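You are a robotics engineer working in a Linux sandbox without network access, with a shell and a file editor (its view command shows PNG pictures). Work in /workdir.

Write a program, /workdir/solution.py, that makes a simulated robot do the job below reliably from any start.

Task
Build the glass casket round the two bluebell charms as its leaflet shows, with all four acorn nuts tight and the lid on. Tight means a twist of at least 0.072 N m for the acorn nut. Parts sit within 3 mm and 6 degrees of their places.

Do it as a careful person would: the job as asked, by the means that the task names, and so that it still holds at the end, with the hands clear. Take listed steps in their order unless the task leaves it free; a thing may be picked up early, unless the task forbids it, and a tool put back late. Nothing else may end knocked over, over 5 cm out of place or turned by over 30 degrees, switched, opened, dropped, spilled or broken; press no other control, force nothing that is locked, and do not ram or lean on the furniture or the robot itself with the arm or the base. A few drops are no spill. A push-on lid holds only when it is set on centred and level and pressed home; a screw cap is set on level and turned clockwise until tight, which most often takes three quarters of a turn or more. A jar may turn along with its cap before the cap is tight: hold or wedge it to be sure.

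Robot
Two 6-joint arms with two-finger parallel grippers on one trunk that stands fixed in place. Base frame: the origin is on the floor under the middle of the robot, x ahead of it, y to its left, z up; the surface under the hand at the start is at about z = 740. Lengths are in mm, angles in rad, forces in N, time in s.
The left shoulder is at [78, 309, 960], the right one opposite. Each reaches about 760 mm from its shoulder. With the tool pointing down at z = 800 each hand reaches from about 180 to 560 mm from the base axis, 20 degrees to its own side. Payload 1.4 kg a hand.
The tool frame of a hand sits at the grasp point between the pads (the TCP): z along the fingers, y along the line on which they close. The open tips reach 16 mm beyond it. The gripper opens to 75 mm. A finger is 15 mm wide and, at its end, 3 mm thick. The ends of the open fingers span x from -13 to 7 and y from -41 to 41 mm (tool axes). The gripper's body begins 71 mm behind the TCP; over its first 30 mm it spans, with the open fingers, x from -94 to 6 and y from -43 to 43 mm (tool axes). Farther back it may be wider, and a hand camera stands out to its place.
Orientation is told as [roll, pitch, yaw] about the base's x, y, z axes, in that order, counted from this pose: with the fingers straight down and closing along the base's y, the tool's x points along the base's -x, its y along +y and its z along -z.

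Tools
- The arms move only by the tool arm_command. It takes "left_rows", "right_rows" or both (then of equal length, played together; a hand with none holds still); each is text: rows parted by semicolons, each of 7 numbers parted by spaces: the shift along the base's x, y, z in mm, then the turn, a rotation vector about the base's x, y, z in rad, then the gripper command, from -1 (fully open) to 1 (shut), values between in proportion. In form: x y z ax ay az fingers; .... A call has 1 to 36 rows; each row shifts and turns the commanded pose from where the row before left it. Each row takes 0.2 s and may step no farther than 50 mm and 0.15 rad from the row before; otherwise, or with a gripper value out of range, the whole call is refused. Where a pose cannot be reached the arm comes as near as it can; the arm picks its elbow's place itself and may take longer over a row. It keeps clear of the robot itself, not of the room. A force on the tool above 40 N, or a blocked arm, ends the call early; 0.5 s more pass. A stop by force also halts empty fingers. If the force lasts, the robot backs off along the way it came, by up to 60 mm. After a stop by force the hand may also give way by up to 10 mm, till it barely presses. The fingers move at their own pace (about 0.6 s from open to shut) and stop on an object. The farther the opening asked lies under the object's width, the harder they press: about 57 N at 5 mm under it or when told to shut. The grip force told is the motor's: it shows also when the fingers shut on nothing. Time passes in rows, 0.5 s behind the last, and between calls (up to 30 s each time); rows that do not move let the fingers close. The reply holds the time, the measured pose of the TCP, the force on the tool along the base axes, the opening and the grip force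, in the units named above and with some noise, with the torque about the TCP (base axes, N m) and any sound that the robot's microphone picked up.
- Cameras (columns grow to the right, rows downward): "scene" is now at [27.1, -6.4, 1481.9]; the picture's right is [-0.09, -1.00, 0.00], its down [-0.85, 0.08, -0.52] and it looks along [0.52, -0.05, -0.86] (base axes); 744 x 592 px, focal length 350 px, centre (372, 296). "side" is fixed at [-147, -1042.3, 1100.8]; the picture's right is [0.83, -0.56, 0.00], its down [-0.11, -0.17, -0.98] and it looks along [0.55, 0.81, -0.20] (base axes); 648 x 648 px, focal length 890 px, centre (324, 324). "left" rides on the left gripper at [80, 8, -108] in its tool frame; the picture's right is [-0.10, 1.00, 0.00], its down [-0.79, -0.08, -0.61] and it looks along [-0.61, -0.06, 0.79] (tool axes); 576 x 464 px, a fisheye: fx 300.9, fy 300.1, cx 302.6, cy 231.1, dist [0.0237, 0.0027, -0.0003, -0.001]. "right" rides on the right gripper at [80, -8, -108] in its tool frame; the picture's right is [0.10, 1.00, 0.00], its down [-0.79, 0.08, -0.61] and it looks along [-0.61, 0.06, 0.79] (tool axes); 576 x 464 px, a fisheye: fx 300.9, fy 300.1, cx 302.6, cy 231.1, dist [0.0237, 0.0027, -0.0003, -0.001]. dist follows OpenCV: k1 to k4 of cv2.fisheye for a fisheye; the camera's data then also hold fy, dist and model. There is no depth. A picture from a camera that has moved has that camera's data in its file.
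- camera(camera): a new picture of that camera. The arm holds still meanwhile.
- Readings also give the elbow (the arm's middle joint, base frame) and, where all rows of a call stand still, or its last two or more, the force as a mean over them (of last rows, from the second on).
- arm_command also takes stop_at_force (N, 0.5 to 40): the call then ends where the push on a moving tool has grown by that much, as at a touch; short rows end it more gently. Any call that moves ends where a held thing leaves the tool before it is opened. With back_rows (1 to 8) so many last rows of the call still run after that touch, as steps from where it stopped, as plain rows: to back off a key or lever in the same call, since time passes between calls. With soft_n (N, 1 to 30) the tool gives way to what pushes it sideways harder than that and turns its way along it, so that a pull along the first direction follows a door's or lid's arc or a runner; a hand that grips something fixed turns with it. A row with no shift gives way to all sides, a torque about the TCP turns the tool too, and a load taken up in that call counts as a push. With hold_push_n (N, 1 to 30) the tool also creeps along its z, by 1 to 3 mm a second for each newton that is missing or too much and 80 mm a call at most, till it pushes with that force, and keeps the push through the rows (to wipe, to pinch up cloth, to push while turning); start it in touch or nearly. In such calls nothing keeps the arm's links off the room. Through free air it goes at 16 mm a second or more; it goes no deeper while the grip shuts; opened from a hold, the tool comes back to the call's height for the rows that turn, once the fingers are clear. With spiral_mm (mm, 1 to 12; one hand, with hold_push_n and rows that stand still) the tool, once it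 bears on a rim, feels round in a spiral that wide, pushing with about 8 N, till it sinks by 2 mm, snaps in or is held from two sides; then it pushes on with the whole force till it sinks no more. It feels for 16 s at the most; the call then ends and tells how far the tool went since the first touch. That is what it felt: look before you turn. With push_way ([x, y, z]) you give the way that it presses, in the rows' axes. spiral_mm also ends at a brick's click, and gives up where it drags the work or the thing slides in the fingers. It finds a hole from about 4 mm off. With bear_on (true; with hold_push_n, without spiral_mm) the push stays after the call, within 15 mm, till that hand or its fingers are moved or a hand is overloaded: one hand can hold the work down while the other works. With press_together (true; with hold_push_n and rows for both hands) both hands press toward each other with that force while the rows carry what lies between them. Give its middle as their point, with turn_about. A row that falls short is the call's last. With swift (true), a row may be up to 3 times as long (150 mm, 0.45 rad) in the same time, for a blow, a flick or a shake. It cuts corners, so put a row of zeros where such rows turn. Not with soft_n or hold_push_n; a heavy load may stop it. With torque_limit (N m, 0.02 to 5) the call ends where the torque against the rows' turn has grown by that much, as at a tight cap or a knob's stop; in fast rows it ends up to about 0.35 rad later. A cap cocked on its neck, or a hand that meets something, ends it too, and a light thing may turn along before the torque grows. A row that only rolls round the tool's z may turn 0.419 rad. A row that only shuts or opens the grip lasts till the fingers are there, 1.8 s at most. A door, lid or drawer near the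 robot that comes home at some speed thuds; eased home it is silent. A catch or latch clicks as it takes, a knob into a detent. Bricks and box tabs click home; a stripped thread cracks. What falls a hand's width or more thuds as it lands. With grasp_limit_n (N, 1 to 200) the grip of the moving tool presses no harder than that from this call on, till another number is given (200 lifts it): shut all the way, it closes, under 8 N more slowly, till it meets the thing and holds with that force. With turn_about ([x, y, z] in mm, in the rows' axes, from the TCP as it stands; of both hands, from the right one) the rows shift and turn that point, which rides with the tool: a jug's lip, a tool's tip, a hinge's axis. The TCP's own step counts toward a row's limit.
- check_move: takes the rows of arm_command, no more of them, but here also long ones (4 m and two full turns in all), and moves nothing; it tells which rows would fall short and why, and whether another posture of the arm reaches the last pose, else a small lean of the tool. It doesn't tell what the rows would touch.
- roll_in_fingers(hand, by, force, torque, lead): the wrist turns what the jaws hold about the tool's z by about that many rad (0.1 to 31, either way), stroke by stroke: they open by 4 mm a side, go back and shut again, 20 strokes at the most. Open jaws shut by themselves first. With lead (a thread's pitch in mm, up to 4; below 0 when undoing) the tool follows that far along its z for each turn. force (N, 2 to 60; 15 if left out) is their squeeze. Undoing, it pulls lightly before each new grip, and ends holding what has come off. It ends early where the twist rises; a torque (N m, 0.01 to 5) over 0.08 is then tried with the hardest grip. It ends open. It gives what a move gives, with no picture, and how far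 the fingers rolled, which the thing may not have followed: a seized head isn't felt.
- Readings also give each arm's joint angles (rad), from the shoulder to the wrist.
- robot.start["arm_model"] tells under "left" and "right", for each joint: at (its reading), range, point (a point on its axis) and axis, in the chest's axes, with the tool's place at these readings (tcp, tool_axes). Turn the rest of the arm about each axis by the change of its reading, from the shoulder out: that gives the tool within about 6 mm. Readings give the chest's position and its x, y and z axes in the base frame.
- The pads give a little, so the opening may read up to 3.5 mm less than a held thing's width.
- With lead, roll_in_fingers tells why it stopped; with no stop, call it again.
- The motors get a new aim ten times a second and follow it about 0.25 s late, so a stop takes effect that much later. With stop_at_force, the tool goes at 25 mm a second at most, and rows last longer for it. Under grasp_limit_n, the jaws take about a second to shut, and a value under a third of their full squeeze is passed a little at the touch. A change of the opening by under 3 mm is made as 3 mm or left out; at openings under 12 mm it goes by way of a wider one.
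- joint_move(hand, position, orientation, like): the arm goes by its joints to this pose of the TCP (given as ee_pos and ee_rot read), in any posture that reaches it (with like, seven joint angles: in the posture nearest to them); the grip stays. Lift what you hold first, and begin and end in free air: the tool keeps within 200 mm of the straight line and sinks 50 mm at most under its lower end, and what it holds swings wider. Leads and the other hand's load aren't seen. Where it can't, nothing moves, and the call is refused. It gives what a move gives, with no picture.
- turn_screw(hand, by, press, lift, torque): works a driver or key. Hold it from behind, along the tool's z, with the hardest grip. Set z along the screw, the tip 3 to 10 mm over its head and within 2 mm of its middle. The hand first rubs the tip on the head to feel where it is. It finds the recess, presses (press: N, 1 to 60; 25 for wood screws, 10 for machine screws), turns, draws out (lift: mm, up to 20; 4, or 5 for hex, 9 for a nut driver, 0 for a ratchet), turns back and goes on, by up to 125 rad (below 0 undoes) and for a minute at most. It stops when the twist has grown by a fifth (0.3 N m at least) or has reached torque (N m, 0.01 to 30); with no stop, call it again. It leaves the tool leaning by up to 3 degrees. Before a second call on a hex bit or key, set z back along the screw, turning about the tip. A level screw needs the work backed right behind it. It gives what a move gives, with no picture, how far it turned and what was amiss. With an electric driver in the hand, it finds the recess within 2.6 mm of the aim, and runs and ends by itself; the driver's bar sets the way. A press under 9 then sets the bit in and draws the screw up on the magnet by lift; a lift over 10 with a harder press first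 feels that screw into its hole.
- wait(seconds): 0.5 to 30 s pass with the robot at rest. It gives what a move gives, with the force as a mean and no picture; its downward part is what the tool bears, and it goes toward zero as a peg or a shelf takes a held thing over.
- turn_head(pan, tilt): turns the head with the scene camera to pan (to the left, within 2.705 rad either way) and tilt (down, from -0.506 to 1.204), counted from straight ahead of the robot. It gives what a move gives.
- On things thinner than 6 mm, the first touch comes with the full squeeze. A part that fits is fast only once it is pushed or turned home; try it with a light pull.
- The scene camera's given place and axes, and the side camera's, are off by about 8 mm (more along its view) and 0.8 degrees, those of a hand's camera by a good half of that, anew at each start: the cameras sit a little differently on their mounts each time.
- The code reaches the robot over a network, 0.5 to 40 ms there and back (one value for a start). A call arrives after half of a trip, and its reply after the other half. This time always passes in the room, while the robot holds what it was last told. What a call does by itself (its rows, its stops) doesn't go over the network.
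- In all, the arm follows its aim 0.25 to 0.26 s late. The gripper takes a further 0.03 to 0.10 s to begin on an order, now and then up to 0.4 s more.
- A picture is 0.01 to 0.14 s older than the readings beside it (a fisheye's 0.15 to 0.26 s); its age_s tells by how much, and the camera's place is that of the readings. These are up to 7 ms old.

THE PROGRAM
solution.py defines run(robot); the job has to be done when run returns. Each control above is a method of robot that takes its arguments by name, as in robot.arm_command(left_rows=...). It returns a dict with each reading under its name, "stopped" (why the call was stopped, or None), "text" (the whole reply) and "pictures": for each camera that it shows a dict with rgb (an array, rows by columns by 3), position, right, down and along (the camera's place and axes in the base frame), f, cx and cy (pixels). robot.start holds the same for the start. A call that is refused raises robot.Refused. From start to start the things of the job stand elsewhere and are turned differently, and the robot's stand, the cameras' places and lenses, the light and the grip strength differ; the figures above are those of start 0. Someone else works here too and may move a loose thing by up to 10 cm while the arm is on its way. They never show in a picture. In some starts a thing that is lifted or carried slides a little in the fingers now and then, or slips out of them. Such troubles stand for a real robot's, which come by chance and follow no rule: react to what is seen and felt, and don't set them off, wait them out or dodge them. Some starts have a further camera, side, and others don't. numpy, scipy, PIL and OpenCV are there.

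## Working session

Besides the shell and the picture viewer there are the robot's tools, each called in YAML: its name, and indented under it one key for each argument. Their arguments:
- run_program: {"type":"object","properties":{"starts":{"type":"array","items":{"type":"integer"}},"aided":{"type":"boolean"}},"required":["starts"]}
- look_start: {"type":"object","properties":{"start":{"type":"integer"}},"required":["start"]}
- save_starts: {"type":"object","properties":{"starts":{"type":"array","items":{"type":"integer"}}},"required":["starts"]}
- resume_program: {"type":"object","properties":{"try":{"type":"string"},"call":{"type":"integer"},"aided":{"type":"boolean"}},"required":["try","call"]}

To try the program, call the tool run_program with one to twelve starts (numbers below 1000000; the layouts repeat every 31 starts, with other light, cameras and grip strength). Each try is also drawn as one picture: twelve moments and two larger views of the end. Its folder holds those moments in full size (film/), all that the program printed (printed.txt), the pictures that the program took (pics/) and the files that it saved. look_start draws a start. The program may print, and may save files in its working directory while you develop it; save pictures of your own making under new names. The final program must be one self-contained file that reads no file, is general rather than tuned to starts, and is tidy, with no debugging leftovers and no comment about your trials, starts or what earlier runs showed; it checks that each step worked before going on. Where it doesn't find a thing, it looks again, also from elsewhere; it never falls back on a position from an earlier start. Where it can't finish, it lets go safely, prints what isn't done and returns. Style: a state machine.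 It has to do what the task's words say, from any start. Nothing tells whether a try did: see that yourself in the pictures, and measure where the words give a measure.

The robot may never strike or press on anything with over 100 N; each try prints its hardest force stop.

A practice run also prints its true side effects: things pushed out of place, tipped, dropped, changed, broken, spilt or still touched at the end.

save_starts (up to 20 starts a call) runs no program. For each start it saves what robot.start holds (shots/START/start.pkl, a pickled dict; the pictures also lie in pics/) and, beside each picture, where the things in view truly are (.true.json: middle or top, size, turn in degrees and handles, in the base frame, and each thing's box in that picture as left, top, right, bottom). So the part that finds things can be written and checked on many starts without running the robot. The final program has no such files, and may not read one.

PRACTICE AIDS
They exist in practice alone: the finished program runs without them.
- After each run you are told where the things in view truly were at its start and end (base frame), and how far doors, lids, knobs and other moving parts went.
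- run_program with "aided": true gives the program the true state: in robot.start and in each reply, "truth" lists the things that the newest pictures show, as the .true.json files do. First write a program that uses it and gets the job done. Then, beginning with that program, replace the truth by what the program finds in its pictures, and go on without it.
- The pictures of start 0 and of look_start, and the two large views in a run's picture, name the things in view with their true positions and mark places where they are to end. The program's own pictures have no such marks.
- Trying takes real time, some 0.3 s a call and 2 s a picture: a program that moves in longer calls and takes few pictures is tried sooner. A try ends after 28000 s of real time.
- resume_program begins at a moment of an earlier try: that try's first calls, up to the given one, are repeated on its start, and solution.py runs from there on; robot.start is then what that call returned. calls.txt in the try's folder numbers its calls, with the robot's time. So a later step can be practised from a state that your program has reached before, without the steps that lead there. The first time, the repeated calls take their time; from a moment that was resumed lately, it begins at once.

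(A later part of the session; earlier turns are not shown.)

```bash
cd /workdir; cat src/a_geometry.py src/b_vision.py src/c_shapes.py
```

```text
"""Builds the glass casket: cushion, charms, panes, rim, acorn nuts, lid.

Lengths are in mm, angles in rad. A pose is a 4 x 4 matrix in the base frame.
"""
import copy
import itertools

import cv2
import numpy as np
from scipy.spatial import cKDTree

TABLE = 740.0
DEG = np.pi / 180
DOWN = np.diag([-1.0, 1.0, -1.0])
UP = np.array([0.0, 0.0, 1.0])
norm = np.linalg.norm


class Trouble(Exception):
    """A step did not work out; the state machine decides what to try next."""


class Lost(Trouble):
    """A part is not where it was last seen."""

    def __init__(self, thing, why="is not where it was"):
        super().__init__("the %s %s" % (thing.kind, why))
        self.thing = thing


# ---------------------------------------------------------------- poses

def rot(v):
    return cv2.Rodrigues(np.array(v, float))[0]


def log(R):
    return cv2.Rodrigues(np.array(R, float))[0].ravel()


def rx(a):
    c, s = np.cos(a), np.sin(a)
    return np.array([[1, 0, 0], [0, c, -s], [0, s, c]])


def ry(a):
    c, s = np.cos(a), np.sin(a)
    return np.array([[c, 0, s], [0, 1, 0], [-s, 0, c]])


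def rz(a):
    c, s = np.cos(a), np.sin(a)
    return np.array([[c, -s, 0], [s, c, 0], [0, 0, 1]])


def pose(R=None, p=(0, 0, 0)):
    T = np.eye(4)
    T[:3, 3] = p
    if R is not None:
        T[:3, :3] = R
    return T


def inv(T):
    return pose(T[:3, :3].T, -T[:3, :3].T @ T[:3, 3])


def apply(T, P):
    return np.asarray(P, float) @ T[:3, :3].T + T[:3, 3]


def shift(x=0.0, y=0.0, z=0.0):
    return pose(None, (x, y, z))


def flat(x, y, z, yaw):
    return pose(rz(yaw), (x, y, z))


def twist(v):
    return pose(rot(v[3:]), v[:3])


def between(A, B):
    """Shift and turn, along the base's axes, that bring pose A to pose B."""
    return np.r_[B[:3, 3] - A[:3, 3], log(B[:3, :3] @ A[:3, :3].T)]


def moved(T, step):
    return pose(rot(step[3:]) @ T[:3, :3], T[:3, 3] + step[:3])


def heading(T):
    return np.arctan2(T[1, 0] - T[0, 1], T[0, 0] + T[1, 1])


def slant(T):
    return np.arccos(np.clip(T[2, 2], -1, 1))


def wrap(a, period=2 * np.pi):
    return (a + period / 2) % period - period / 2


def unit(v):
    return np.asarray(v, float) / (norm(v) + 1e-12)


def levelled(T):
    return flat(*T[:3, 3], heading(T))


def rigid_match(before, after):
    """The shift and turn on the table that best brings points to their new places."""
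    a, b = ((points - points.mean(0)) @ (1, 1j, 0) for points in (before, after))
    turn = np.angle((b * a.conj()).sum())
    return flat(*(after.mean(0) - rz(turn) @ before.mean(0))[:2], 0, turn)


def hand_pose(p, yaw, tilt=0.0, lean=0.0):
    """Tool pose; tilt swings the fingers away from the camera, lean to the side."""
    return pose(rz(yaw) @ ry(-tilt) @ rx(lean) @ DOWN, p)


# ---------------------------------------------------------------- arm kinematics

JOINT_LOW = np.array([-2.583, -1.535, 0.035, -1.535, 0.035, -2.059])
JOINT_HIGH = np.array([3.019, 2.059, 3.054, 1.535, 3.106, 2.059])
UPPER_ARM, FOREARM, WRIST = 264.0, np.array([245.0, 0, 60]), 74.0
WRIST_TO_TCP = np.array([-44.0, 0, -166.3])
LINK_MASS = np.array([0, 1.3, 1.0, 0.45, 0.35, 0.6])


def shoulder(side):
    return np.array([60.0, 300.0 * side, 960.0])


def chain(side, q):
    """The tool pose, and a point on and the direction of each joint's axis."""
    points, axes = np.zeros((6, 3)), np.zeros((6, 3))
    R, points[0], axes[0] = rz(-side * q[0]), shoulder(side), -side * UP
    points[1], axes[1:4] = points[0] + 20 * R[:, 0], R[:, 1]
    R = R @ ry(q[1])
    points[2] = points[1] + UPPER_ARM * R[:, 2]
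    R = R @ ry(q[2] - np.pi / 2)
    points[3] = points[2] + R @ FOREARM
    R = R @ ry(q[3] - np.pi / 2)
    points[4:], axes[4] = points[3] - WRIST * R[:, 2], side * R[:, 0]
    R = R @ rx(side * (q[4] - np.pi / 2)) @ rz(side * q[5])
    axes[5] = side * R[:, 2]
    return pose(R @ DOWN, points[5] + R @ WRIST_TO_TCP), points, axes


def forward(side, q):
    return chain(side, q)[0]


def inverse(side, T):
    """Joint angles for a tool pose, and the reach that the arm has to spare there."""
    w = apply(T, WRIST_TO_TCP) - shoulder(side)
    azimuth = np.arctan2(w[1], w[0])
    M = rz(-azimuth) @ T[:3, :3] @ DOWN
    pitch, roll = np.arctan2(M[0, 2], M[2, 2]), np.arcsin(np.clip(-M[1, 2], -1, 1))
    N = (ry(pitch) @ rx(roll)).T @ M
    x, z = np.hypot(w[0], w[1]) - 20 + WRIST * np.sin(pitch), w[2] + WRIST * np.cos(pitch)
    a, b, d = UPPER_ARM, norm(FOREARM), np.hypot(x, z)
    bend = np.arccos(np.clip((d * d - a * a - b * b) / (2 * a * b), -1, 1))
    lift = np.arctan2(x, z) - np.arctan2(b * np.sin(bend), a + b * np.cos(bend))
    elbow = bend + np.arctan2(FOREARM[2], FOREARM[0])
    return np.array([-side * azimuth, lift, elbow, pitch - lift - elbow + np.pi,
                     side * roll + np.pi / 2, side * np.arctan2(N[1, 0], N[0, 0])]), a + b - d


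def gravity_torques(side, q):
    T, points, axes = chain(side, q)
    centres = (points + np.vstack([points[1:], apply(T, (-35, 0, -90))])) / 2
    centres[5] = apply(T, (-35, 0, -90))
    mass = np.cumsum(LINK_MASS[::-1])[::-1, None]
    moment = np.cumsum((centres * LINK_MASS[:, None])[::-1], 0)[::-1] - mass * points
    return 9.8e-3 * (moment[:, 0] * axes[:, 1] - moment[:, 1] * axes[:, 0])


# ---------------------------------------------------------------- pictures

class View:
    """A picture with its lens and the camera's pose."""

    def __init__(self, picture):
        self.picture, self.rgb = picture, picture["rgb"]
        self.focal = np.array([picture["f"], picture.get("fy", picture["f"])])
        self.centre = np.array([picture["cx"], picture["cy"]])
        self.dist = picture.get("dist")
        axes = np.array([picture["right"], picture["down"], picture["along"]], float).T
        self.pose = pose(rot(log(axes)), picture["position"])
        self.size = np.array(self.rgb.shape[1::-1])
        self.image = cv2.GaussianBlur(self.rgb.astype(np.float32), (0, 0), 0.6)
        self.hidden, self.maps = np.zeros(self.rgb.shape[:2], np.uint8), None
        if self.dist is not None:
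            self.hidden[norm(np.indices(self.size).T - self.centre, axis=2) > 1.06 * self.focal[0]] = 1

    def _stretch(self, angle):
        t, k = np.minimum(angle * angle, 2.5), self.dist
        return 1 + t * (k[0] + t * (k[1] + t * (k[2] + t * k[3])))

    def project(self, P):
        """Pixels of points that are given in the camera's frame."""
        if self.dist is None:
            scale = 1 / np.maximum(P[..., 2], 1e-3)
        else:
            r = np.maximum(np.hypot(P[..., 0], P[..., 1]), 1e-9)
            angle = np.arctan2(r, P[..., 2])
            scale = angle * self._stretch(angle) / r
        return self.centre + self.focal * P[..., :2] * scale[..., None]

    def pixel(self, P):
        return self.project(apply(inv(self.pose), P))

    def ray(self, uv):
        xy = (np.asarray(uv, float) - self.centre) / self.focal
        r = np.maximum(norm(xy, axis=-1, keepdims=True), 1e-9)
        angle = np.arctan(r) if self.dist is None else r
        if self.dist is not None:
            for _ in range(8):
                angle = r / self._stretch(angle)
        return np.concatenate([xy / r * np.sin(angle), np.cos(angle)], -1)

    def on_level(self, uv, z):
        d = self.ray(uv) @ self.pose[:3, :3].T
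        return self.pose[:3, 3] + d * (z - self.pose[2, 3]) / d[..., 2:]

    def sample(self, uv, image=None):
        image = self.image if image is None else image
        grid = uv.reshape(-1, uv.shape[-2], 2).astype(np.float32)
        out = cv2.remap(image, grid, None, cv2.INTER_LINEAR, borderMode=cv2.BORDER_REPLICATE)
        return out.reshape(uv.shape[:-1] + image.shape[2:])

    def shows(self, uv):
        inside = ((uv > 3) & (uv < self.size - 4)).all(-1)
        at = np.clip(np.round(uv), 0, self.size - 1).astype(int)
        return inside & (self.hidden[at[..., 1], at[..., 0]] == 0)

    def hide(self, P, margin=3):
        """Marks the outline of a convex body (corners in the camera's frame) as not to be used."""
        corners = P[cv2.convexHull(self.project(P).astype(np.float32), returnPoints=False).ravel()]
        steps = np.linspace(0, 1, 6)[:-1, None]
        edge = corners[:, None] * (1 - steps) + np.roll(corners, -1, 0)[:, None] * steps
        outline = np.round(self.project(edge.reshape(-1, 3))).astype(np.int32)
        cv2.fillPoly(self.hidden, [outline], 1)
        cv2.polylines(self.hidden, [outline], True, 1, 2 * margin + 1)

    def brass(self, gain=200):
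        """The same view, showing only how yellow each pixel is."""
        return self.showing(gain * (self.image[..., 1] - self.image[..., 2]) / (self.image.sum(2) + 6))

    def showing(self, grey):
        view = copy.copy(self)
        view.image, view.maps = np.repeat(grey[..., None], 3, 2), None
        return view

    def lit(self, place, radius=35.0):
        """The same view, brightened so that the surroundings of that place are of middling brightness."""
        a = np.arange(60) * 2.4
        uv = self.pixel(place + radius * np.sqrt(a / a[-1])[:, None] * np.c_[np.cos(a), np.sin(a), 0 * a])
        uv, view = uv[self.shows(uv)], copy.copy(self)
        if len(uv):
            gain = np.clip(130 / (np.median(self.sample(uv[None]).mean(2)) + 1), 1, 4)
            view.image, view.maps = self.image * np.float32(gain), None
        return view

    def without(self, *bodies, margin=3):
        """The same view with the outlines of convex bodies (corners in the base frame) left out."""
        view = copy.copy(self)
        view.hidden, view.maps = self.hidden.copy(), None
        for body in bodies:
            view.hide(apply(inv(self.pose), body), margin)
        return view


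# ---------------------------------------------------------------- edge models

def box_corners(low, high):
    return np.array(list(itertools.product(*zip(low, high))), float)


class Shape:
    """The edges of a thing as sample points, with boxes that may hide them."""

    def __init__(self):
        self.points, self.tangents = np.zeros((0, 3)), np.zeros((0, 3))
        self.rods, self.boxes = [], []

    def _add(self, points, tangents):
        self.points = np.vstack([self.points, points])
        self.tangents = np.vstack([self.tangents, tangents])

    def line(self, a, b, count, trim=1.0):
        a, b = np.array(a, float), np.array(b, float)
        length, along = norm(b - a), unit(b - a)
        at = np.linspace(trim, length - trim, count) if count > 1 else np.array([length / 2])
        self._add(a + at[:, None] * along, np.tile(along, (count, 1)))

    def loop(self, corners, z, counts, trim=1.0):
        for i, a in enumerate(corners):
            self.line([*a, z], [*corners[(i + 1) % len(corners)], z], counts[i % len(counts)], trim)

    def rectangle(self, x, y, z, counts):
        self.loop([(-x, -y), (x, -y), (x, y), (-x, y)], z, counts, 3)

    def circle(self, centre, radius, count, half_arc=np.pi):
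        a = (2 * np.arange(count) + 1 - count) * half_arc / count
        self._add(np.array(centre) + radius * np.c_[np.cos(a), np.sin(a), 0 * a],
                  np.c_[-np.sin(a), np.cos(a), 0 * a])

    def rod(self, a, b, radius, count):
        self.rods.append((np.array(a, float), np.array(b, float), radius, count))

    def box(self, a, b):
        self.boxes.append((np.minimum(a, b), np.maximum(a, b)))

    def join(self, other, T, edges=True):
        """Takes in another shape that sits square to this one, at pose T."""
        for corners in other.boxes:
            self.box(*apply(T, corners))
        if edges:
            self._add(apply(T, other.points), other.tangents @ T[:3, :3].T)
            self.rods += [(*apply(T, (a, b)), radius, count) for a, b, radius, count in other.rods]
        return self

    def edges(self, eye):
        """Points and tangents of the edges that an eye at that place sees."""
        points, tangents = [self.points], [self.tangents]
        for a, b, radius, count in self.rods:
            along = unit(b - a)
            toward = eye - a - along * ((eye - a) @ along)
            sine = radius / norm(toward)
            aside = np.cross(along, unit(toward)) * np.sqrt(max(1 - sine * sine, 0))
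            for s in (1, -1):
                points.append(np.linspace(a, b, count) + radius * (s * aside + unit(toward) * sine))
                tangents.append(np.tile(along, (count, 1)))
        points, tangents = np.vstack(points), np.vstack(tangents)
        if not self.boxes:
            return points, tangents
        low, high = np.array(self.boxes).transpose(1, 0, 2)
        d = (eye - points)[:, None] + 1e-7
        a, b = (low + 0.12 - points[:, None]) / d, (high - 0.12 - points[:, None]) / d
        enter, leave = np.minimum(a, b).max(2), np.maximum(a, b).min(2)
        seen = ~((leave > np.maximum(enter, 0)) & (enter < 1)).any(1)
        return points[seen], tangents[seen]


def turned(profile):
    a = np.arange(40) * np.pi / 20
    return np.vstack([np.c_[r * np.cos(a), r * np.sin(a), z + 0 * a] for z, r in profile])


class Convex(Shape):
    """A convex body, given by points on its skin: its outline counts as an edge, too."""

    def __init__(self, skin):
        super().__init__()
        self.skin = skin

    def edges(self, eye):
        ahead = unit(self.skin.mean(0) - eye)
        across = unit(np.cross(ahead, np.eye(3)[abs(ahead).argmin()]))
        rays = self.skin - eye
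        seen = np.c_[rays @ across, rays @ np.cross(ahead, across)] / (rays @ ahead)[:, None] * 1000
        hull = cv2.convexHull(seen.astype(np.float32), returnPoints=False).ravel()
        hull = np.r_[hull, hull[0]]
        run = np.r_[0, np.cumsum(norm(np.diff(seen[hull], axis=0), axis=1))]
        at = (np.arange(48) + np.array([[0], [-0.4], [0.4]])) * run[-1] / 48 % run[-1]
        outline, before, after = np.stack([np.interp(at, run, c) for c in self.skin[hull].T], -1)
        tangents = after - before - np.outer((after - before) @ ahead, ahead)
        points, inner = super().edges(eye)
        return np.vstack([outline, points]), np.vstack([tangents / norm(tangents, axis=1)[:, None], inner])


def edge_pixels(view, shape, T):
    """Usable edge points of a shape at pose T, with their pixels, tangents and normals."""
    points, tangents = shape.edges(apply(inv(T), view.pose[:3, 3]))
    seen = inv(view.pose) @ T
    uv = view.project(apply(seen, points))
    along = view.project(apply(seen, points + 0.2 * tangents)) - uv
    length = norm(along, axis=1)
    keep = view.shows(uv) & (length * norm(seen[:3, 3]) > 12)
    along = along[keep] / length[keep, None]
    return points[keep], uv[keep], along, np.c_[-along[:, 1], along[:, 0]]


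def nearest_edges(view, uv, along, normal, span, sigma):
    """Offset along the normal, and weight, of the likeliest colour step near each pixel."""
    offsets = np.arange(-span - 1.5, span + 1.51, 0.5)
    grid = uv[:, None] + offsets[None, :, None] * normal[:, None]
    profile = sum(view.sample(grid + s * along[:, None]) for s in (-1, 0, 1)) / 3
    step = norm(profile[:, 2:] - profile[:, :-2], axis=2)
    mid, offsets = step[:, 1:-1], offsets[2:-2]
    peak = (mid >= step[:, :-2]) & (mid > step[:, 2:])
    merit = peak * mid / (mid + 15) * np.exp(-0.5 * (offsets / sigma) ** 2)
    i, j = np.arange(len(uv)), merit.argmax(1)
    a, b, c = step[i, j], step[i, j + 1], step[i, j + 2]
    found = (merit[i, j] > 0) & (b > 4)
    return found * (offsets[j] + 0.25 * (a - c) / np.minimum(a - 2 * b + c, -1e-6)), found * b / (b + 15)


class Fit:
    """A shape's pose, how well it fits, on how many points, and how sure it is."""

    def __init__(self, T, score=0.0, count=0, information=None):
        self.pose, self.score, self.count, self.information = T, score, count, information


def best(fits):
    return max(fits, key=lambda fit: fit.score, default=Fit(None))


FREE = (20, 20, 20, 0.15, 0.15, 0.15)


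def refine(views, shape, T, spread=FREE, span=8, prior=None, axes=np.eye(3)):
    """Moves a shape from T until its edges lie on those of the pictures, held to `prior` within `spread`."""
    prior, axes = T if prior is None else prior, np.kron(np.eye(2), axes)
    stiffness = axes @ np.diag(1 / np.square(spread)) @ axes.T
    steps = np.diag([0.01] * 3 + [1e-4] * 3)
    for reach, sigma in ((8, 6), (6, 4), (4, 3), (3, 2), (2, 1.5), (2, 1), (2, 1)):
        if reach > span:
            continue
        matches = []
        for view in views:
            points, uv, along, normal = edge_pixels(view, shape, T)
            if len(points) >= 12:
                offset, strength = nearest_edges(view, uv, along, normal, reach, sigma)
                matches.append((view, points, uv + offset[:, None] * normal, normal, strength, offset))
        if not matches:
            return Fit(T)
        strength, offset = (np.concatenate([match[i] for match in matches]) for i in (4, 5))
        for _ in range(2):
            trials = [T] + [moved(T, step) for step in steps]
            miss = np.hstack([((view.pixel(np.array([apply(A, points) for A in trials])) - target) * normal).sum(2)
                              for view, points, target, normal, _, _ in matches])
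            J = (miss[1:] - miss[0]).T / steps.diagonal()
            weight = strength / (1 + (miss[0] / (0.4 * sigma)) ** 2) / (0.5 * sigma) ** 2
            information = J.T @ (J * weight[:, None])
            pull = J.T @ (weight * miss[0]) + stiffness @ between(prior, T)
            T = moved(T, -np.linalg.solve(information + stiffness, pull))
    return Fit(T, (strength * np.exp(-0.5 * (offset / 0.6) ** 2)).mean(), len(offset), information)


def edge_maps(view):
    """Edge strength of the picture for eight directions of the normal."""
    if view.maps is None:
        gx, gy = (cv2.Sobel(view.image, cv2.CV_32F, *d, scale=1 / 8) for d in ((1, 0), (0, 1)))
        xx, xy, yy = (gx * gx).sum(2), (gx * gy).sum(2), (gy * gy).sum(2)
        across = [np.sqrt(abs(xx * np.cos(a) ** 2 + xy * np.sin(2 * a) + yy * np.sin(a) ** 2))
                  for a in np.arange(8) * np.pi / 8]
        clean = [np.maximum(across[i] - across[i - 4], 0) * (view.hidden == 0) for i in range(8)]
        view.maps = [cv2.GaussianBlur((c / (c + 8)).astype(np.float32), (0, 0), 1.2) for c in clean]
    return view.maps


def slide(view, shape, guesses, span, level=False):
    """Slides each guessed pose over the picture, or on its level, to where it fits best; best ones first."""
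    maps, found = [np.pad(m, span) for m in edge_maps(view)], []
    for T in guesses:
        points, uv, _, normal = edge_pixels(view, shape, T)
        if len(uv) < 12:
            continue
        bins = np.round(np.arctan2(normal[:, 1], normal[:, 0]) * 8 / np.pi).astype(int) % 8
        total = sum(maps[b][y:y + 2 * span + 1, x:x + 2 * span + 1]
                    for (x, y), b in zip(np.round(uv).astype(int), bins))
        move = np.array(np.unravel_index(total.argmax(), total.shape))[::-1] - span
        middle = uv.mean(0)
        if level:
            height = apply(T, points)[:, 2].mean()
            change = shift(*(view.on_level(middle + move, height) - view.on_level(middle, height)))
        else:
            change = view.pose @ pose(rot(np.cross(view.ray(middle), view.ray(middle + move)))) @ inv(view.pose)
        found.append((total.max() / (len(uv) + 20), change @ T))
    return [T for _, T in sorted(found, key=lambda f: -f[0])]


def search(view, shape, T, span, turns=(-0.08, -0.04, 0, 0.04, 0.08), scales=(0.95, 1, 1.05), **options):
    """Fits a shape that lies within `span` pixels of pose T."""
    sight = T[:3, 3] - view.pose[:3, 3]
    guesses = [moved(T, np.r_[sight * (scale - 1), 0, 0, turn]) for turn in turns for scale in scales]
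    return best(refine([view], shape, guess, **options) for guess in slide(view, shape, guesses, span)[:3])


# ---------------------------------------------------------------- the parts (origin: middle of the underside)

CORNERS = np.array([(1, 1), (-1, 1), (-1, -1), (1, -1)])
STUDS = CORNERS * (57.0, 37.0)
FLOOR, POST_TOP, STUD_TOP = 11.6, 58.0, 67.0
BOARD, RIM_THICK, RIM_REST = 8.0, 4.0, 17.0
PANE_HEIGHT, PANE_PITCH = 45.5, 48.0
RECESS, RECESS_FLOOR, BAIL = 26.2, 10.0, np.array([30.3, 0, 4.5])
LEAFLET_LEAN = 0.6
NUT_PROFILE = ((0, 5.6), (0.6, 6.2), (7.8, 6.2), (10.2, 5.3), (12.5, 4.5), (14.8, 3.05), (17.1, 0.3))


def base_shape():
    shape = Shape()
    shape.box((-64.75, -44.8, 7.8), (64.75, 44.8, FLOOR))
    for z in (7.8, FLOOR):
        shape.rectangle(64.75, 44.8, z, (20, 14))
    o, s, d = 6, 1.9, 2.6
    section = np.array([(o, o), (-o, o), (-o, s), (-d, s), (-d, -s), (-o, -s),
                        (-o, -o), (-s, -o), (-s, -d), (s, -d), (s, -o), (o, -o)])
    for sign, stud in zip(CORNERS, STUDS):
        outline = stud + section * sign
        shape.loop(outline, POST_TOP, (5, 2, 1, 1, 1, 2, 2, 1, 1, 1, 2, 5), 1.2)
        for i in (0, 1, 2, 5, 6, 7, 10, 11):
            shape.line([*outline[i], FLOOR], [*outline[i], POST_TOP], 9, 3)
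        for a, b in (((-d, -d), (o, o)), ((-o, s), (o, o)), ((s, -o), (o, o)), ((-o, -o), (-s, -s))):
            shape.box([*(stud + sign * a), FLOOR], [*(stud + sign * b), POST_TOP])
        shape.rod([*stud, POST_TOP + 2], [*stud, STUD_TOP - 2], 2, 4)
        shape.box([*(stud - 1.3), POST_TOP], [*(stud + 1.3), STUD_TOP])
    for sign in (1, -1):
        shape.rod((-35, sign * 30.8, 12.7), (35, sign * 30.8, 12.7), 0.85, 14)
        shape.rod((sign * 50.7, -17, 12.7), (sign * 50.7, 17, 12.7), 0.85, 8)
    return shape


def rim_shape():
    shape = Shape()
    for z in (0.5, RIM_THICK):
        shape.rectangle(63.85, 43.9, z, (20, 14))
        shape.rectangle(51.1, 31.05, z, (16, 10))
    for sign in (1, -1):
        shape.box((-63.85, sign * 31.05, 0.5), (63.85, sign * 43.9, RIM_THICK))
        shape.box((sign * 51.1, -43.9, 0.5), (sign * 63.85, 43.9, RIM_THICK))
    for stud in STUDS:
        shape.circle([*stud, RIM_THICK], 2.4, 8)
    return shape


def lid_shape():
    shape, x, y, c = Shape(), 56, 36, 11
    outline = [(c - x, -y), (x - c, -y), (x, c - y), (x, y - c), (x - c, y), (c - x, y), (-x, y - c), (-x, c - y)]
    shape.loop(outline, 10, (18, 3, 10, 3), 1.5)
    shape.rectangle(46, 26, 10, (16, 10))
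    shape.box((-4.5, -4.5, 14), (4.5, 4.5, 26))
    shape.rod((0, 0, 20), (0, 0, 24.5), 7, 5)
    return shape


def cushion_shape():
    shape = Shape()
    shape.rectangle(49, 29, 12, (18, 10))
    shape.rectangle(48.4, 28.4, 0.3, (18, 10))
    shape.box((-49, -29, 7), (49, 29, 12))
    shape.box((-48.4, -28.4, 0.3), (48.4, 28.4, 8))
    for sign in (1, -1):
        shape.circle((sign * RECESS, 0, 12), 18.4, 24)
    return shape


def disc_shape():
    shape = Convex(turned(((0, 16.4), (0.6, 17), (7.35, 17), (7.75, 16.6))))
    shape.circle((0, 0, 7.75), 14.7, 24)
    return shape


def add_bail(shape):
    """A charm's bail points along x."""
    shape.circle((BAIL[0], 0, BAIL[2]), 4.9, 12, 2.3)
    shape.rod((19, 0, BAIL[2]), (25, 0, BAIL[2]), 2, 4)
    shape.box((-12, -12, 0), (16.5, 12, 7.5))
    return shape


def add_pane(shape, half, y=0.0, z=0.0, covered=0.0):
    top, frame = z + PANE_HEIGHT, 3.3
    for s in (1, -1):
        face = y + 1.5 * s
        shape.line((-half, face, top), (half, face, top), 12, 3)
        shape.line((-half, face, top - frame), (half, face, top - frame), 12, 4)
        for end in (half, -half, half - frame, frame - half):
            shape.line((end, face, z + covered), (end, face, top), 7, 4)
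        shape.box((s * half, y - 1.5, z), (s * (half - frame), y + 1.5, top))
    shape.box((-half, y - 1.5, top - frame), (half, y + 1.5, top))


def rack_shape(halves=(34, 54, 34, 54)):
    shape = Shape()
    shape.rectangle(64.7, 94.6, BOARD, (16, 22))
    for k, half in enumerate(halves):
        y = (k - 1.5) * PANE_PITCH
        if half:
            add_pane(shape, half, y, BOARD, 2)
        for s in (1, -1):
            for side, z in ((2.27, 19.6), (7.9, 19.6), (7.9, BOARD)):
                shape.line((-28.5, y + s * side, z), (28.5, y + s * side, z), 8, 2)
            shape.box((-28.5, y + s * 2.27, BOARD), (28.5, y + s * 7.9, 19.6))
    return shape


# ---------------------------------------------------------------- the gripper (tool frame)

FINGER_INNER = np.array([(5.78, 0.19, 15.71), (-4.23, 0.2, 15.88), (-16.82, 0.22, 2.19), (-49.52, 2.44, -33.7)])
FINGER_OUTER = np.array([(6.71, 2.53, 16.95), (6.77, 7.67, -11.6), (6.85, 15.44, -30.44),
                         (6.67, 23.58, -49.58), (3.13, 26.12, -64.26)])
CAMERA_AXES = np.array([[-0.0975, -0.7874, -0.6087], [0.9952, -0.0771, -0.0596], [0, -0.6116, 0.7912]])


def nominal_mount(side):
    mirror = np.diag([1, side, 1]) @ CAMERA_AXES @ np.diag([side, 1, 1])
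    return pose(rot(log(mirror)), (80, 8 * side, -108))


def open_gripper_shape(side):
    shape = Shape()
    for s in (1, -1):
        inner, outer = ((edge + (0, 37.5, 0)) * (1, s * side, 1) for edge in (FINGER_INNER, FINGER_OUTER))
        for i, count in enumerate((4, 10) if s > 0 else (4, 10, 8)):
            shape.line(inner[i], inner[i + 1], count, 2)
        for i, count in enumerate((12, 8, 8, 4) if s > 0 else (12, 8, 8)):
            shape.line(outer[i], outer[i + 1], count, 2)
    shape.line((7.35, 10 * side, -63.8), (7.35, 26 * side, -63.8), 8, 0)
    shape.line((-0.22, -16 * side, -70.31), (-0.22, 0, -70.31), 8, 0)
    return shape


def gripper_solids(gap):
    """Convex pieces that cover the gripper as its own camera sees it."""
    tip = np.vstack([FINGER_INNER[:3], FINGER_OUTER[:2], (6.8, 0.5, -11.6), (-28, 1, -11.6)])
    root = np.vstack([FINGER_OUTER[1:], tip[-2:], FINGER_INNER[3], (6.8, 3, -72), (-94, 3, -66), (6.8, 26, -72)])
    fingers = [(piece + (0, gap / 2, 0)) * (1, s, 1) for s in (1, -1) for piece in (tip, root)]
    return fingers + [box_corners((-60, -43, -110), (8, 43, -63))]


def gripper_points():
    """Points on one finger (shut, at y > 0) and on the rest of the hand, for keeping clear of things."""
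    finger = []
    for z in (16, 13, 10, 6, 2, -3, -8, -14, -20, -27, -34, -42, -50, -58, -66):
        rear = np.interp(-z, (-16, -2, 34, 50, 62), (-4.5, -17, -50, -72, -94))
        thick = np.interp(-z, (-16, 12, 30, 50, 64), (2.8, 7.7, 15.4, 23.6, 26))
        xs = np.linspace(rear, 6.8, int((6.8 - rear) / 6) + 2)
        finger += [(x, y, z) for x in xs for y in (0.2, thick)]
        finger += [(x, y, z) for x in (rear, 6.8) for y in np.arange(5, thick - 2, 6)]
    body = list(itertools.product(np.linspace(-94, 7, 9), np.linspace(-43, 43, 8), (-71,)))
    body += itertools.product((-94, -44, 7), (-43, 0, 43), (-86, -101))
    body += [(-44 + 33 * np.cos(a), 33 * np.sin(a), z) for a in np.arange(8) * np.pi / 4 for z in (-130, -170, -210)]
    camera = box_corners((-14, -14, -24), (14, 14, 2)) @ CAMERA_AXES.T + (80, 0, -108)
    camera = np.vstack([camera + (0, y, 0) for y in (-8, 8)])
    return np.array(finger), np.vstack([body, camera])


FINGER_POINTS, BODY_POINTS = gripper_points()
BULK_POINTS = np.vstack([BODY_POINTS, FINGER_POINTS[FINGER_POINTS[:, 2] < -30]])


WRIST_POINTS = np.array(list(itertools.product((60, 100), (-30, 30), (-30, 45))) + list(itertools.product((-40, 40), (-40, 40), (45, 110))))


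def placed(side, T, points):
    """Points of the hand at pose T, and those of the wrist's motors behind it."""
    wrist = apply(T, WRIST_TO_TCP)
    across = unit(np.cross(UP, wrist - shoulder(side)))
    outward = unit(np.cross(T[:3, 2], across))
    return np.vstack([apply(T, points), wrist + WRIST_POINTS @ (outward, across, np.cross(outward, across))])


def hand_points(gap):
    finger = FINGER_POINTS + (0, gap / 2, 0)
    return np.vstack([finger, finger * (1, -1, 1), BODY_POINTS])
```

```bash
cd /workdir; cat src/d_arm.py src/e_scene.py
```

```text
# ---------------------------------------------------------------- one arm

# Joint zeros, give under gravity, play (shoulder turn, two wrist joints), and the tool's seat.
ERROR_SPREAD = np.r_[np.r_[[2.5] * 6, 0.15, 0.15, 0.6, 0.6, 0.1, 0.1, 0.1] * DEG, [0.8] * 3, [0.25 * DEG] * 3]
ERROR_GUESS = np.r_[np.r_[[0] * 6, 0.08, 0.08, 0.1, 0.1, -0.15, 0, 0] * DEG, [0] * 6]
PLAY = 0.15 * DEG


def error_basis(side, q, slack):
    """Matrix that turns the error parameters into link angles minus motor angles."""
    torque = gravity_torques(side, q)
    basis = np.c_[np.eye(6), np.diag(torque - (0, 10, 4.8, 0, 0, 0))[:, 1:5], np.zeros((6, 3))]
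    basis[0, 10] = slack
    basis[3, 11], basis[4, 12] = np.tanh(torque[3:5] / 0.04)
    return basis


class Arm:
    """Moves a hand to true poses. `aim` is the commanded pose in the motors' own reckoning."""

    def __init__(self, rig, name):
        self.rig, self.name, self.side = rig, name, 1 if name == "left" else -1
        self.errors = ERROR_GUESS.copy()
        self.mount = nominal_mount(self.side)
        self.q, self.slack, self.grip = None, 0.0, -1.0
        self.note(rig.robot.start)
        self.aim, self.aim_known = self.reading, False

    def note(self, reply):
        roll, pitch, yaw = reply[self.name + "_ee_rot"]
        self.reading = pose(rz(yaw) @ ry(pitch) @ rx(roll) @ DOWN, reply[self.name + "_ee_pos"])
        q = inverse(self.side, self.reading)[0]
        if self.q is not None:
            self.slack = np.clip(self.slack + (q[0] - self.q[0]) / PLAY, -1, 1)
        self.q, self.gap = q, reply[self.name + "_finger_gap"]
        self.force = np.array(reply[self.name + "_force"])

    def links(self, q, slack=0.0):
        return q + error_basis(self.side, q, slack) @ self.errors[:-6]

    def true(self, q, slack=0.0):
        return forward(self.side, self.links(q, slack)) @ twist(self.errors[-6:])

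    @property
    def pose(self):
        return self.true(self.q, self.slack)

    def motors(self, T):
        links = inverse(self.side, T @ inv(twist(self.errors[-6:])))[0]
        q = links - self.errors[:6]
        return q + links - self.links(q)

    def spare(self, T):
        """Reach to spare at a pose, in mm; it is negative, too, near the end of a joint's range."""
        links, reach = inverse(self.side, T)
        q = links - self.errors[:6]
        room = min((q - JOINT_LOW).min(), (JOINT_HIGH - q).min()) - 0.06
        extension = norm(FOREARM) * np.cos(q[2] - np.arctan2(FOREARM[2], FOREARM[0]))
        motor_reach = UPPER_ARM + norm(FOREARM) - np.sqrt(UPPER_ARM ** 2 + FOREARM @ FOREARM + 2 * UPPER_ARM * extension)
        return min(reach, motor_reach, 1000 * room)

    def azimuth(self, p):
        d = np.asarray(p)[:2] - shoulder(self.side)[:2]
        return np.arctan2(d[1], d[0])

    def distance(self, p):
        return norm(np.asarray(p)[:2] - shoulder(self.side)[:2])

    def rows(self, aims, hold):
        rows = []
        for aim in aims:
            rows.append(" ".join("%.5f" % v for v in (*between(self.aim, aim), self.grip)))
            self.aim = aim
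        return rows + ["0 0 0 0 0 0 %.5f" % self.grip] * hold

    def send(self, aims, hold=2, **options):
        """Plays a row for each aim. Returns why the robot stopped early, or None."""
        rows = self.rows(aims, hold)
        for i in range(0, len(rows), 36):
            reply = self.rig.call("arm_command", **{self.name + "_rows": ";".join(rows[i:i + 36])}, **options)
            if reply["stopped"]:
                break
        if reply["stopped"]:
            self.lose_aim()
        return reply["stopped"]

    def lose_aim(self):
        self.aim, self.aim_known = self.reading, False

    def regain_aim(self):
        """In free air, sets the commanded pose to a known one."""
        if self.aim_known:
            return
        R = self.reading[:3, :3] @ DOWN
        angles = [np.arctan2(R[2, 1], R[2, 2]), -np.arcsin(R[2, 0]), np.arctan2(R[1, 0], R[0, 0])]
        aim = self.reading
        try:
            self.rig.call("joint_move", hand=self.name, position=aim[:3, 3].tolist(),
                          orientation=[float(a) for a in angles], like=np.insert(self.q, 2, 0).tolist())
            self.aim, self.aim_known = aim, True
        except self.rig.robot.Refused:
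            self.lose_aim()

    def swing(self, goals, pace=36.0, hold=2):
        """Goes through the poses by the joints."""
        aims, q0 = [], inverse(self.side, self.aim)[0]
        for goal in goals:
            q1 = self.motors(goal)
            way = [forward(self.side, q0 + (q1 - q0) * u) for u in np.linspace(0, 1, 7)]
            steps = np.array([between(a, b) for a, b in zip(way, way[1:])]) * 6
            length = max(norm(steps[:, :3], axis=1).max(), norm(steps[:, 3:], axis=1).max() * 290)
            aims += [forward(self.side, q0 + (q1 - q0) * u) for u in eased(length, pace)]
            q0 = q1
        stopped = self.send(aims, hold)
        lag = between(self.aim, self.reading)
        if norm(lag[:3]) > 11 or norm(lag[3:]) > 2.5 * DEG:
            self.lose_aim()
        return stopped

    def glide(self, goal, pace=12.0, hold=2, start=None, **options):
        """Moves the aim along a straight line by as much as lies between `start` (the hand) and the goal."""
        start = self.pose if start is None else start
        step = between(start, goal)
        first, aims = forward(self.side, self.motors(start)), []
        for u in eased(max(norm(step[:3]), norm(step[3:]) * 200), pace):
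            there = forward(self.side, self.motors(moved(start, step * u)))
            aims.append(pose(there[:3, :3] @ first[:3, :3].T @ self.aim[:3, :3],
                             self.aim[:3, 3] + there[:3, 3] - first[:3, 3]))
        return self.send(aims, hold, **options)

    def nudge(self, move, **options):
        return self.glide(shift(*move) @ self.pose, **options)

    def rise(self, height, pace=10.0):
        """Lifts the hand straight up, as far as the arm reaches."""
        goal = self.within_reach(shift(z=height) @ self.pose)
        for _ in range(3):
            if goal[2, 3] - self.pose[2, 3] < 3:
                break
            self.glide(shift(z=max(self.push, -5) + 5) @ goal, pace, hold=1)

    def settle(self, goal, within=(1.0, 1.0, 2.0), turn=0.6 * DEG, tries=6, axes=np.eye(3)):
        """Corrects the hand's place until it is within the bounds along the given axes."""
        for _ in range(tries):
            now = self.pose
            miss = (goal[:3, 3] - now[:3, 3]) @ axes
            if (abs(miss) < within).all() and norm(log(goal[:3, :3] @ now[:3, :3].T)) < turn:
                return True
            miss *= abs(miss) > 0.5 * np.array(within)
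            if self.glide(pose(goal[:3, :3], now[:3, 3] + axes @ miss), hold=1):
                break
        return False

    def open_to(self, gap):
        self.grip = float(np.clip(1 - gap / 37.5, -1, 1))
        self.send([], hold=2)

    @property
    def push(self):
        """How far the aim lies below the hand: some mm in free air, and about 1 more for each newton."""
        return self.reading[2, 3] - self.aim[2, 3]

    def relax(self, push=0.0):
        if self.aim_known and self.push > push + 1:
            self.send([shift(z=self.push - push) @ self.aim], hold=0)

    def shut(self, force):
        self.grip = 1.0
        self.send([], hold=2, grasp_limit_n=force)
        return self.gap

    def look(self):
        view = View(self.rig.robot.camera(camera=self.name)["pictures"][self.name])
        view.arm, view.q, view.slack, view.gap = self, self.q, self.slack, self.gap
        view.pose = self.pose @ self.mount
        for solid in gripper_solids(self.gap):
            view.hide(apply(inv(self.mount), solid))
        if self.gap > 70:
            self.open_view = copy.copy(view)
        return view

    def find_mount(self, views):
        """Finds the camera's true seat from the open fingers in its pictures."""
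        shape, nominal = open_gripper_shape(self.side), nominal_mount(self.side)
        spread, bare = (6, 6, 6, 0.01, 0.01, 0.01), [View(view.picture) for view in views]
        for view in bare:
            view.pose = nominal
        guesses = [shift(*nominal[:3, 2] * z) for z in range(-15, 16, 3)]
        seat = best(refine([view], shape, guess, spread, prior=np.eye(4))
                    for view in bare[:3] for guess in slide(view, shape, guesses, 20)[:3])
        seat = refine(bare, shape, seat.pose, spread, 3, np.eye(4))
        self.mount = inv(seat.pose) @ nominal
        return seat.score


def eased(length, pace):
    """Fractions of a way, in steps no longer than `pace`, with a gentle start and end."""
    count = int(np.ceil(length / pace + 1e-9))
    if count < 3:
        return np.arange(1, count + 1) / count
    steps = np.r_[0.4, np.ones(count), 0.6, 0.25]
    return np.cumsum(steps) / steps.sum()


# ---------------------------------------------------------------- both arms and their calibration

class Rig:
    """The robot. Sightings of parts that rest on the table tell how far its arms are from their readings."""

    def __init__(self, robot):
        self.robot, self.scene = robot, Scene()
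        self.arms = [Hand(self, "left"), Hand(self, "right")]
        self.left, self.right = self.arms
        self.anchors, self.levels, self.sightings, self.calibrated = [], [], [], False
        self.covariance = np.diag(np.tile(ERROR_SPREAD, 2) ** 2)

    def call(self, control, **arguments):
        self.reply = getattr(self.robot, control)(**arguments)
        for arm in self.arms:
            arm.note(self.reply)
        return self.reply

    def other(self, arm):
        return self.arms[arm is self.left]

    def _misfit(self, arm, q, slack, seen, anchor):
        """Where a part was seen relative to its anchor, and how that changes with the parameters."""
        n = len(ERROR_SPREAD)
        basis = error_basis(arm.side, q, slack)
        end, points, axes = chain(arm.side, q + basis @ arm.errors[:-6])
        tool = end @ twist(arm.errors[-6:])
        T, W = tool @ arm.mount @ seen, flat(*self.anchors[anchor])
        p, R = T[:3, 3], tool[:3, :3]
        J, i, k = np.zeros((6, 2 * n + 4 * len(self.anchors))), n * self.arms.index(arm), 2 * n + 4 * anchor
        J[:, i:i + n - 6] = np.c_[np.cross(axes, p - points), axes].T @ basis
        J[:3, i + n - 6:i + n - 3] = J[3:, i + n - 3:i + n] = R
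        J[:3, i + n - 3:i + n] = np.cross(R.T, p - tool[:3, 3]).T
        J[0, k] = J[1, k + 1] = J[2, k + 2] = J[5, k + 3] = -1
        return between(W, T), J

    def learn(self, view, fit, level, anchor=None):
        """Takes in a sighting of a part lying at that level. Returns its anchor: a new one if it has moved."""
        noise = np.linalg.inv(fit.information + np.diag([0.1] * 3 + [1e3] * 3))
        noise = 3 * noise + np.diag([0.45] * 3 + [0.07 * DEG] * 3) ** 2
        sighting = (view.arm, view.q, view.slack, inv(view.pose) @ fit.pose)
        if anchor is not None:
            miss, J = self._misfit(*sighting, anchor)
            if miss @ np.linalg.solve(J @ self.covariance @ J.T + noise, miss) > 90:
                anchor = None
        if anchor is None:
            anchor = len(self.anchors)
            self.anchors.append(np.array([*fit.pose[:2, 3], level, heading(fit.pose)]))
            self.levels.append(level)
        self.sightings.append((*sighting, anchor, np.linalg.inv(noise)))
        self._solve()
        view.pose = view.arm.true(view.q, view.slack) @ view.arm.mount
        fit.pose = view.pose @ sighting[3]
        return anchor

    def _solve(self):
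        n = len(ERROR_SPREAD)
        prior = np.r_[np.tile(ERROR_SPREAD, 2), np.tile([300, 300, 0.5, 3], len(self.anchors))] ** -2.0
        for _ in range(12):
            H, g = np.diag(prior), np.zeros(len(prior))
            g[:2 * n] = prior[:2 * n] * np.concatenate([arm.errors - ERROR_GUESS for arm in self.arms])
            g[2 * n + 2::4] = prior[2 * n + 2::4] * (np.array(self.anchors)[:, 2] - self.levels)
            for *sighting, weight in self.sightings:
                miss, J = self._misfit(*sighting)
                used = np.flatnonzero(J.any(0))
                JW = J[:, used].T @ weight / np.sqrt(1 + miss @ weight @ miss / 12)
                H[np.ix_(used, used)] += JW @ J[:, used]
                g[used] += JW @ miss
            self.covariance = np.linalg.inv(H)
            step = -self.covariance @ g
            for arm, change in zip(self.arms, step[:2 * n].reshape(2, n)):
                arm.errors += change
            for anchor, change in zip(self.anchors, step[2 * n:].reshape(-1, 4)):
                anchor += change
            if -step @ g < 0.3:
                break


# ---------------------------------------------------------------- what is on the table

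def centred(x, y, low, high):
    return (-x, -y, low), (x, y, high)


def patch(x, y, z, pitch=12.0):
    return [(a, b, z) for a in np.linspace(-x, x, int(2 * x / pitch) + 2) for b in np.linspace(-y, y, int(2 * y / pitch) + 2)]


def frame(x, y, z, pitch=10.0):
    return [p for p in patch(x, y, z, pitch) if abs(p[0]) == x or abs(p[1]) == y]


def pane_shape(half):
    shape = Shape()
    add_pane(shape, half)
    return shape


SHAPES = {"base": base_shape(), "rim": rim_shape(), "lid": lid_shape(), "cushion": cushion_shape(),
          "disc": disc_shape(), "bail": add_bail(Shape()), "charm": add_bail(disc_shape()),
          "nut": Convex(turned(NUT_PROFILE)), "rack": rack_shape((0, 0, 0, 0)),
          "nut board": Convex(np.array(frame(135, 35, 0) + frame(135, 35, BOARD))),
          "long pane": pane_shape(54), "short pane": pane_shape(34)}
SOLIDS = {
    "base": [centred(65, 45, 0, FLOOR)] + [((x - 6, y - 6, 0), (x + 6, y + 6, POST_TOP)) for x, y in STUDS]
    + [((x - 2, y - 2, 0), (x + 2, y + 2, STUD_TOP)) for x, y in STUDS],
    "rim": [((-64, y - 6.5, 0), (64, y + 6.5, RIM_THICK)) for y in (-37.5, 37.5)]
    + [((x - 6.5, -44, 0), (x + 6.5, 44, RIM_THICK)) for x in (-57.5, 57.5)],
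    "lid": [centred(56, 36, 0, 10), centred(7, 7, 0, 26)],
    "cushion": [centred(49, 29, 0, 12)],
    "charm": [centred(16.5, 7, 0, 8), centred(7, 16.5, 0, 8), centred(13, 13, 0, 11), ((0, -5, 2), (35, 5, 7))],
    "nut": [centred(6, 6, 0, 14), centred(3, 3, 0, 18)],
    "rack": [centred(65, 95, 0, BOARD)] + [((-29, y - 8, 0), (29, y + 8, 20)) for y in (-72, -24, 24, 72)],
    "long pane": [centred(54, 1.5, 0, PANE_HEIGHT)],
    "short pane": [centred(34, 1.5, 0, PANE_HEIGHT)],
    "rim board": [centred(70, 50, 0, BOARD)] + [((x - 4, -46, 0), (x + 4, 46, RIM_REST)) for x in (-36, 36)],
    "nut board": [centred(135, 35, 0, BOARD)],
    "bead board": [centred(85, 75, 0, BOARD), centred(62, 62, 0, 30), ((-70, -330, 0), (70, -110, 70)), ((-90, -520, 0), (90, -330, 140))],
    "leaflet": [((z * LEAFLET_LEAN - 3, -214, 0), (200, 214, z + 20)) for z in range(0, 260, 20)],
    "wall": [((15, -900, 0), (300, 900, 900))],
    "slab": [((-200, -445, 810), (155, 445, 890))],
}


class Thing:
    def __init__(self, kind, T):
        self.anchor, self.groove, self.parts, self.views, self.misses = None, None, {}, [], 0
        self.become(kind, T)

    def become(self, kind, T):
        self.kind, self.pose, self.solids, self.studied = kind, T, np.array(SOLIDS[kind], float), False

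    @property
    def shape(self):
        if not self.parts:
            return SHAPES[self.kind]
        shape = Shape().join(SHAPES[self.kind], np.eye(4))
        for part, seat in self.parts.items():
            shape.join(part.shape, seat, edges=part.kind == "rim" or self.kind == "rack")
        return shape

    def put(self, T):
        """Sets the pose of the thing and of the parts that it carries."""
        self.pose = T
        for part, seat in self.parts.items():
            part.pose = T @ seat

    @property
    def middle(self):
        return apply(self.pose, self.solids[0].mean(0))

    def corners(self):
        return apply(self.pose, box_corners(self.solids[:, 0].min(0), self.solids[:, 1].max(0)))

    def bodies(self, first=0):
        return [apply(self.pose, box_corners(low, high)) for low, high in self.solids[first:]]

    @property
    def place(self):
        return self.pose[:3, 3]

    def distance(self, points):
        """How far each point is outside the thing."""
        local = apply(inv(self.pose), points)[:, None]
        outside = np.maximum(self.solids[:, 0] - local, local - self.solids[:, 1])
        return (norm(np.maximum(outside, 0), axis=2) + np.minimum(outside.max(2), 0)).min(1)

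    def skin(self, pitch=9.0):
        """Points all over the thing's boxes, in its own frame."""
        grids = [itertools.product(*(np.linspace(a, b, int((b - a) / pitch) + 2) for a, b in zip(low, high)))
                 for low, high in self.solids]
        return np.array([point for grid in grids for point in grid])


class Scene:
    def __init__(self):
        self.things, self.outline = [], None

    def add(self, kind, T):
        self.things.append(Thing(kind, T))
        return self.things[-1]

    def all(self, *kinds):
        return [thing for thing in self.things if thing.kind in kinds]

    def one(self, kind):
        return self.all(kind)[0]

    def inside(self, points):
        """How far points are from the table's edge, inward."""
        return np.array([cv2.pointPolygonTest(self.outline, (float(p[0]), float(p[1])), True) for p in points])

    def free_around(self, points, ignore=()):
        """For points on the table, the distance to the nearest thing or edge."""
        points = np.c_[points[:, :2], np.full(len(points), TABLE + 4)]
        return np.min([self.inside(points)] + [thing.distance(points) for thing in self.things if thing not in ignore], axis=0)

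    def clearance(self, points, ignore=(), table=True):
        """The least distance of the points from the things and the table."""
        least = min(points[:, 2].min() - TABLE, 40) if table else 40
        for thing in self.things:
            if thing in ignore:
                continue
            corners = thing.corners()
            near = points[((points > corners.min(0) - least) & (points < corners.max(0) + least)).all(1)]
            if len(near):
                least = min(least, thing.distance(near).min())
            if least <= 0:
                break
        return least


# ---------------------------------------------------------------- moving among the things

SPARE = 18.0


class Hand(Arm):
    """An arm that knows the scene and what it holds."""

    def __init__(self, rig, name):
        super().__init__(rig, name)
        self.scene, self.held, self.hold, self.least_gap = rig.scene, None, None, 0.0
        self.parked = self.busy = False

    def send(self, aims, hold=2, **options):
        stopped = super().send(aims, hold, **options)
        if self.held is not None:
            self.held.put(self.pose @ self.hold)
            if self.gap < self.least_gap or "left the tool" in (stopped or ""):
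                thing, self.held = self.held, None
                thing.put(flat(*thing.place[:2], TABLE, heading(thing.pose)))
                raise Lost(thing, "slipped out of the fingers")
        return stopped

    def points(self, gap=None):
        points = hand_points(self.gap if gap is None else gap)
        return points if self.held is None else np.vstack([points, apply(self.hold, self.held.skin())])

    def room(self, T, gap=None, ignore=(), table=True):
        return self.scene.clearance(placed(self.side, T, self.points(gap)), (*ignore, self.held), table)

    def way_room(self, poses):
        """The least clearance on the way that `swing` takes through the poses."""
        points, least = self.points(), 40
        joints = [inverse(self.side, T)[0] for T in poses]
        for q0, q1 in zip(joints, joints[1:]):
            for u in np.linspace(0, 1, int(abs(q1 - q0).max() / 0.04) + 3):
                T = forward(self.side, q0 + (q1 - q0) * u)
                least = min(least, self.scene.clearance(placed(self.side, T, points), [self.held]))
                if least < 0:
                    return least
        return least

    def within_reach(self, T):
        """The pose, drawn toward the shoulder as far as it has to be."""
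        inward = -np.r_[unit(T[:2, 3] - shoulder(self.side)[:2]), 0]
        for _ in range(30):
            q, spare = inverse(self.side, T)
            if spare > SPARE and q[3] < JOINT_HIGH[3] - 0.08:
                break
            T = shift(*4 * inward) @ T
        return T

    def raised(self, T, level, inward):
        rise = max(level - apply(T, self.points())[:, 2].min(), 0)
        back = unit(shoulder(self.side)[:2] - T[:2, 3]) * np.clip(self.distance(T[:3, 3]) - 280, 0, inward)
        return self.within_reach(shift(*back, rise) @ T) if rise or inward else T

    def travel(self, goal):
        """Goes to a pose, over the things where the direct way is not clear."""
        other = self.rig.other(self)
        if not other.parked and not other.busy:
            other.park()
        self.parked = False
        self._route(goal)

    def way_to(self, goal):
        start = self.pose
        if norm(between(start, goal)[:3]) < 60 and self.way_room([start, goal]) >= min(20, self.room(start), self.room(goal)) - 1.5:
            return [goal]
        ways = []
        for level, inward in [(level, 0) for level in range(750, 961, 30)] + [(870, 80), (930, 80), (900, 160)]:
            aloft = [self.raised(T, level, inward) for T in (start, goal)]
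            lack = max(20 - self.way_room(aloft), *(min(20, self.room(T)) - 1.5 - self.way_room([T, high])
                                                    for T, high in zip((start, goal), aloft)))
            ways.append((lack, aloft + [goal]))
            if lack <= 0:
                break
        return min(ways[::-1], key=lambda way: way[0])[1]

    def _route(self, goal):
        way = self.way_to(goal)
        if not self.aim_known and self.room(self.pose) < 12 and len(way) > 1:
            self.glide(way[0], pace=20, hold=0)
        if self.room(self.pose) >= 12:
            self.regain_aim()
        stopped = self.swing([T for T in way if T is goal or norm(between(self.pose, T)) > 3], pace=36 if self.held is None else 24)
        if stopped:
            raise Trouble("the %s arm was stopped: %s" % (self.name, stopped))

    def park(self):
        self._route(hand_pose((200, 500 * self.side, 1000), 0.95 * self.side))
        self.parked = True

    def viewpoint(self, target, turn=0.0, tilt=0.0, lean=0.0, distance=90.0, aside=(15, 0)):
        """A clear pose within reach, near the one asked for, from which the camera sees the target."""
        for more_tilt, more_distance in sorted(itertools.product(np.arange(0, 0.9, 0.1), range(0, 160, 15)),
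                                               key=lambda more: more[0] * 150 + more[1]):
            for less_turn in (1, 0.7, 0.4, 0):
                T = hand_pose((0, 0, 0), self.azimuth(target) + turn * less_turn, tilt + more_tilt, lean)
                T[:3, 3] = target - T[:3, :3] @ (*aside, distance + more_distance)
                if self.spare(T) > SPARE and self.distance(T[:3, 3]) > 170 and self.room(T) > 20:
                    return T
        raise Trouble("the %s hand finds no place to look from" % self.name)

    def overlook(self, target, turn):
        """A clear pose from which the camera looks down on a small thing, steeply and from near by. With its cost."""
        choices = []
        for pitch, roll, ahead, distance in itertools.product(
                np.arange(-0.3, 1.1, 0.1), np.sign(turn) * np.arange(0.4, 2, 0.3), (-30, 0, 40, 80), (55, 75, 100, 140, 190)):
            R = rz(self.azimuth(target)) @ ry(-pitch) @ rz(roll) @ DOWN
            T = pose(R, target - R @ (ahead, 0, distance))
            line = target - apply(T, self.mount[:3, 3])
            slope = np.arccos(-unit(line)[2])
            cost = norm(line) + 150 * abs(slope - 0.45) + 20 * abs(roll - turn) + 30 * abs(pitch) + 0.2 * abs(ahead)
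            choices.append((cost + 100 * (ahead < 0 and distance < 140), T))
        return next(((cost, T) for cost, T in sorted(choices, key=lambda choice: choice[0])
                     if self.spare(T) > SPARE and self.distance(T[:3, 3]) > 150 and self.room(T, 75) > 20), (np.inf, None))
```

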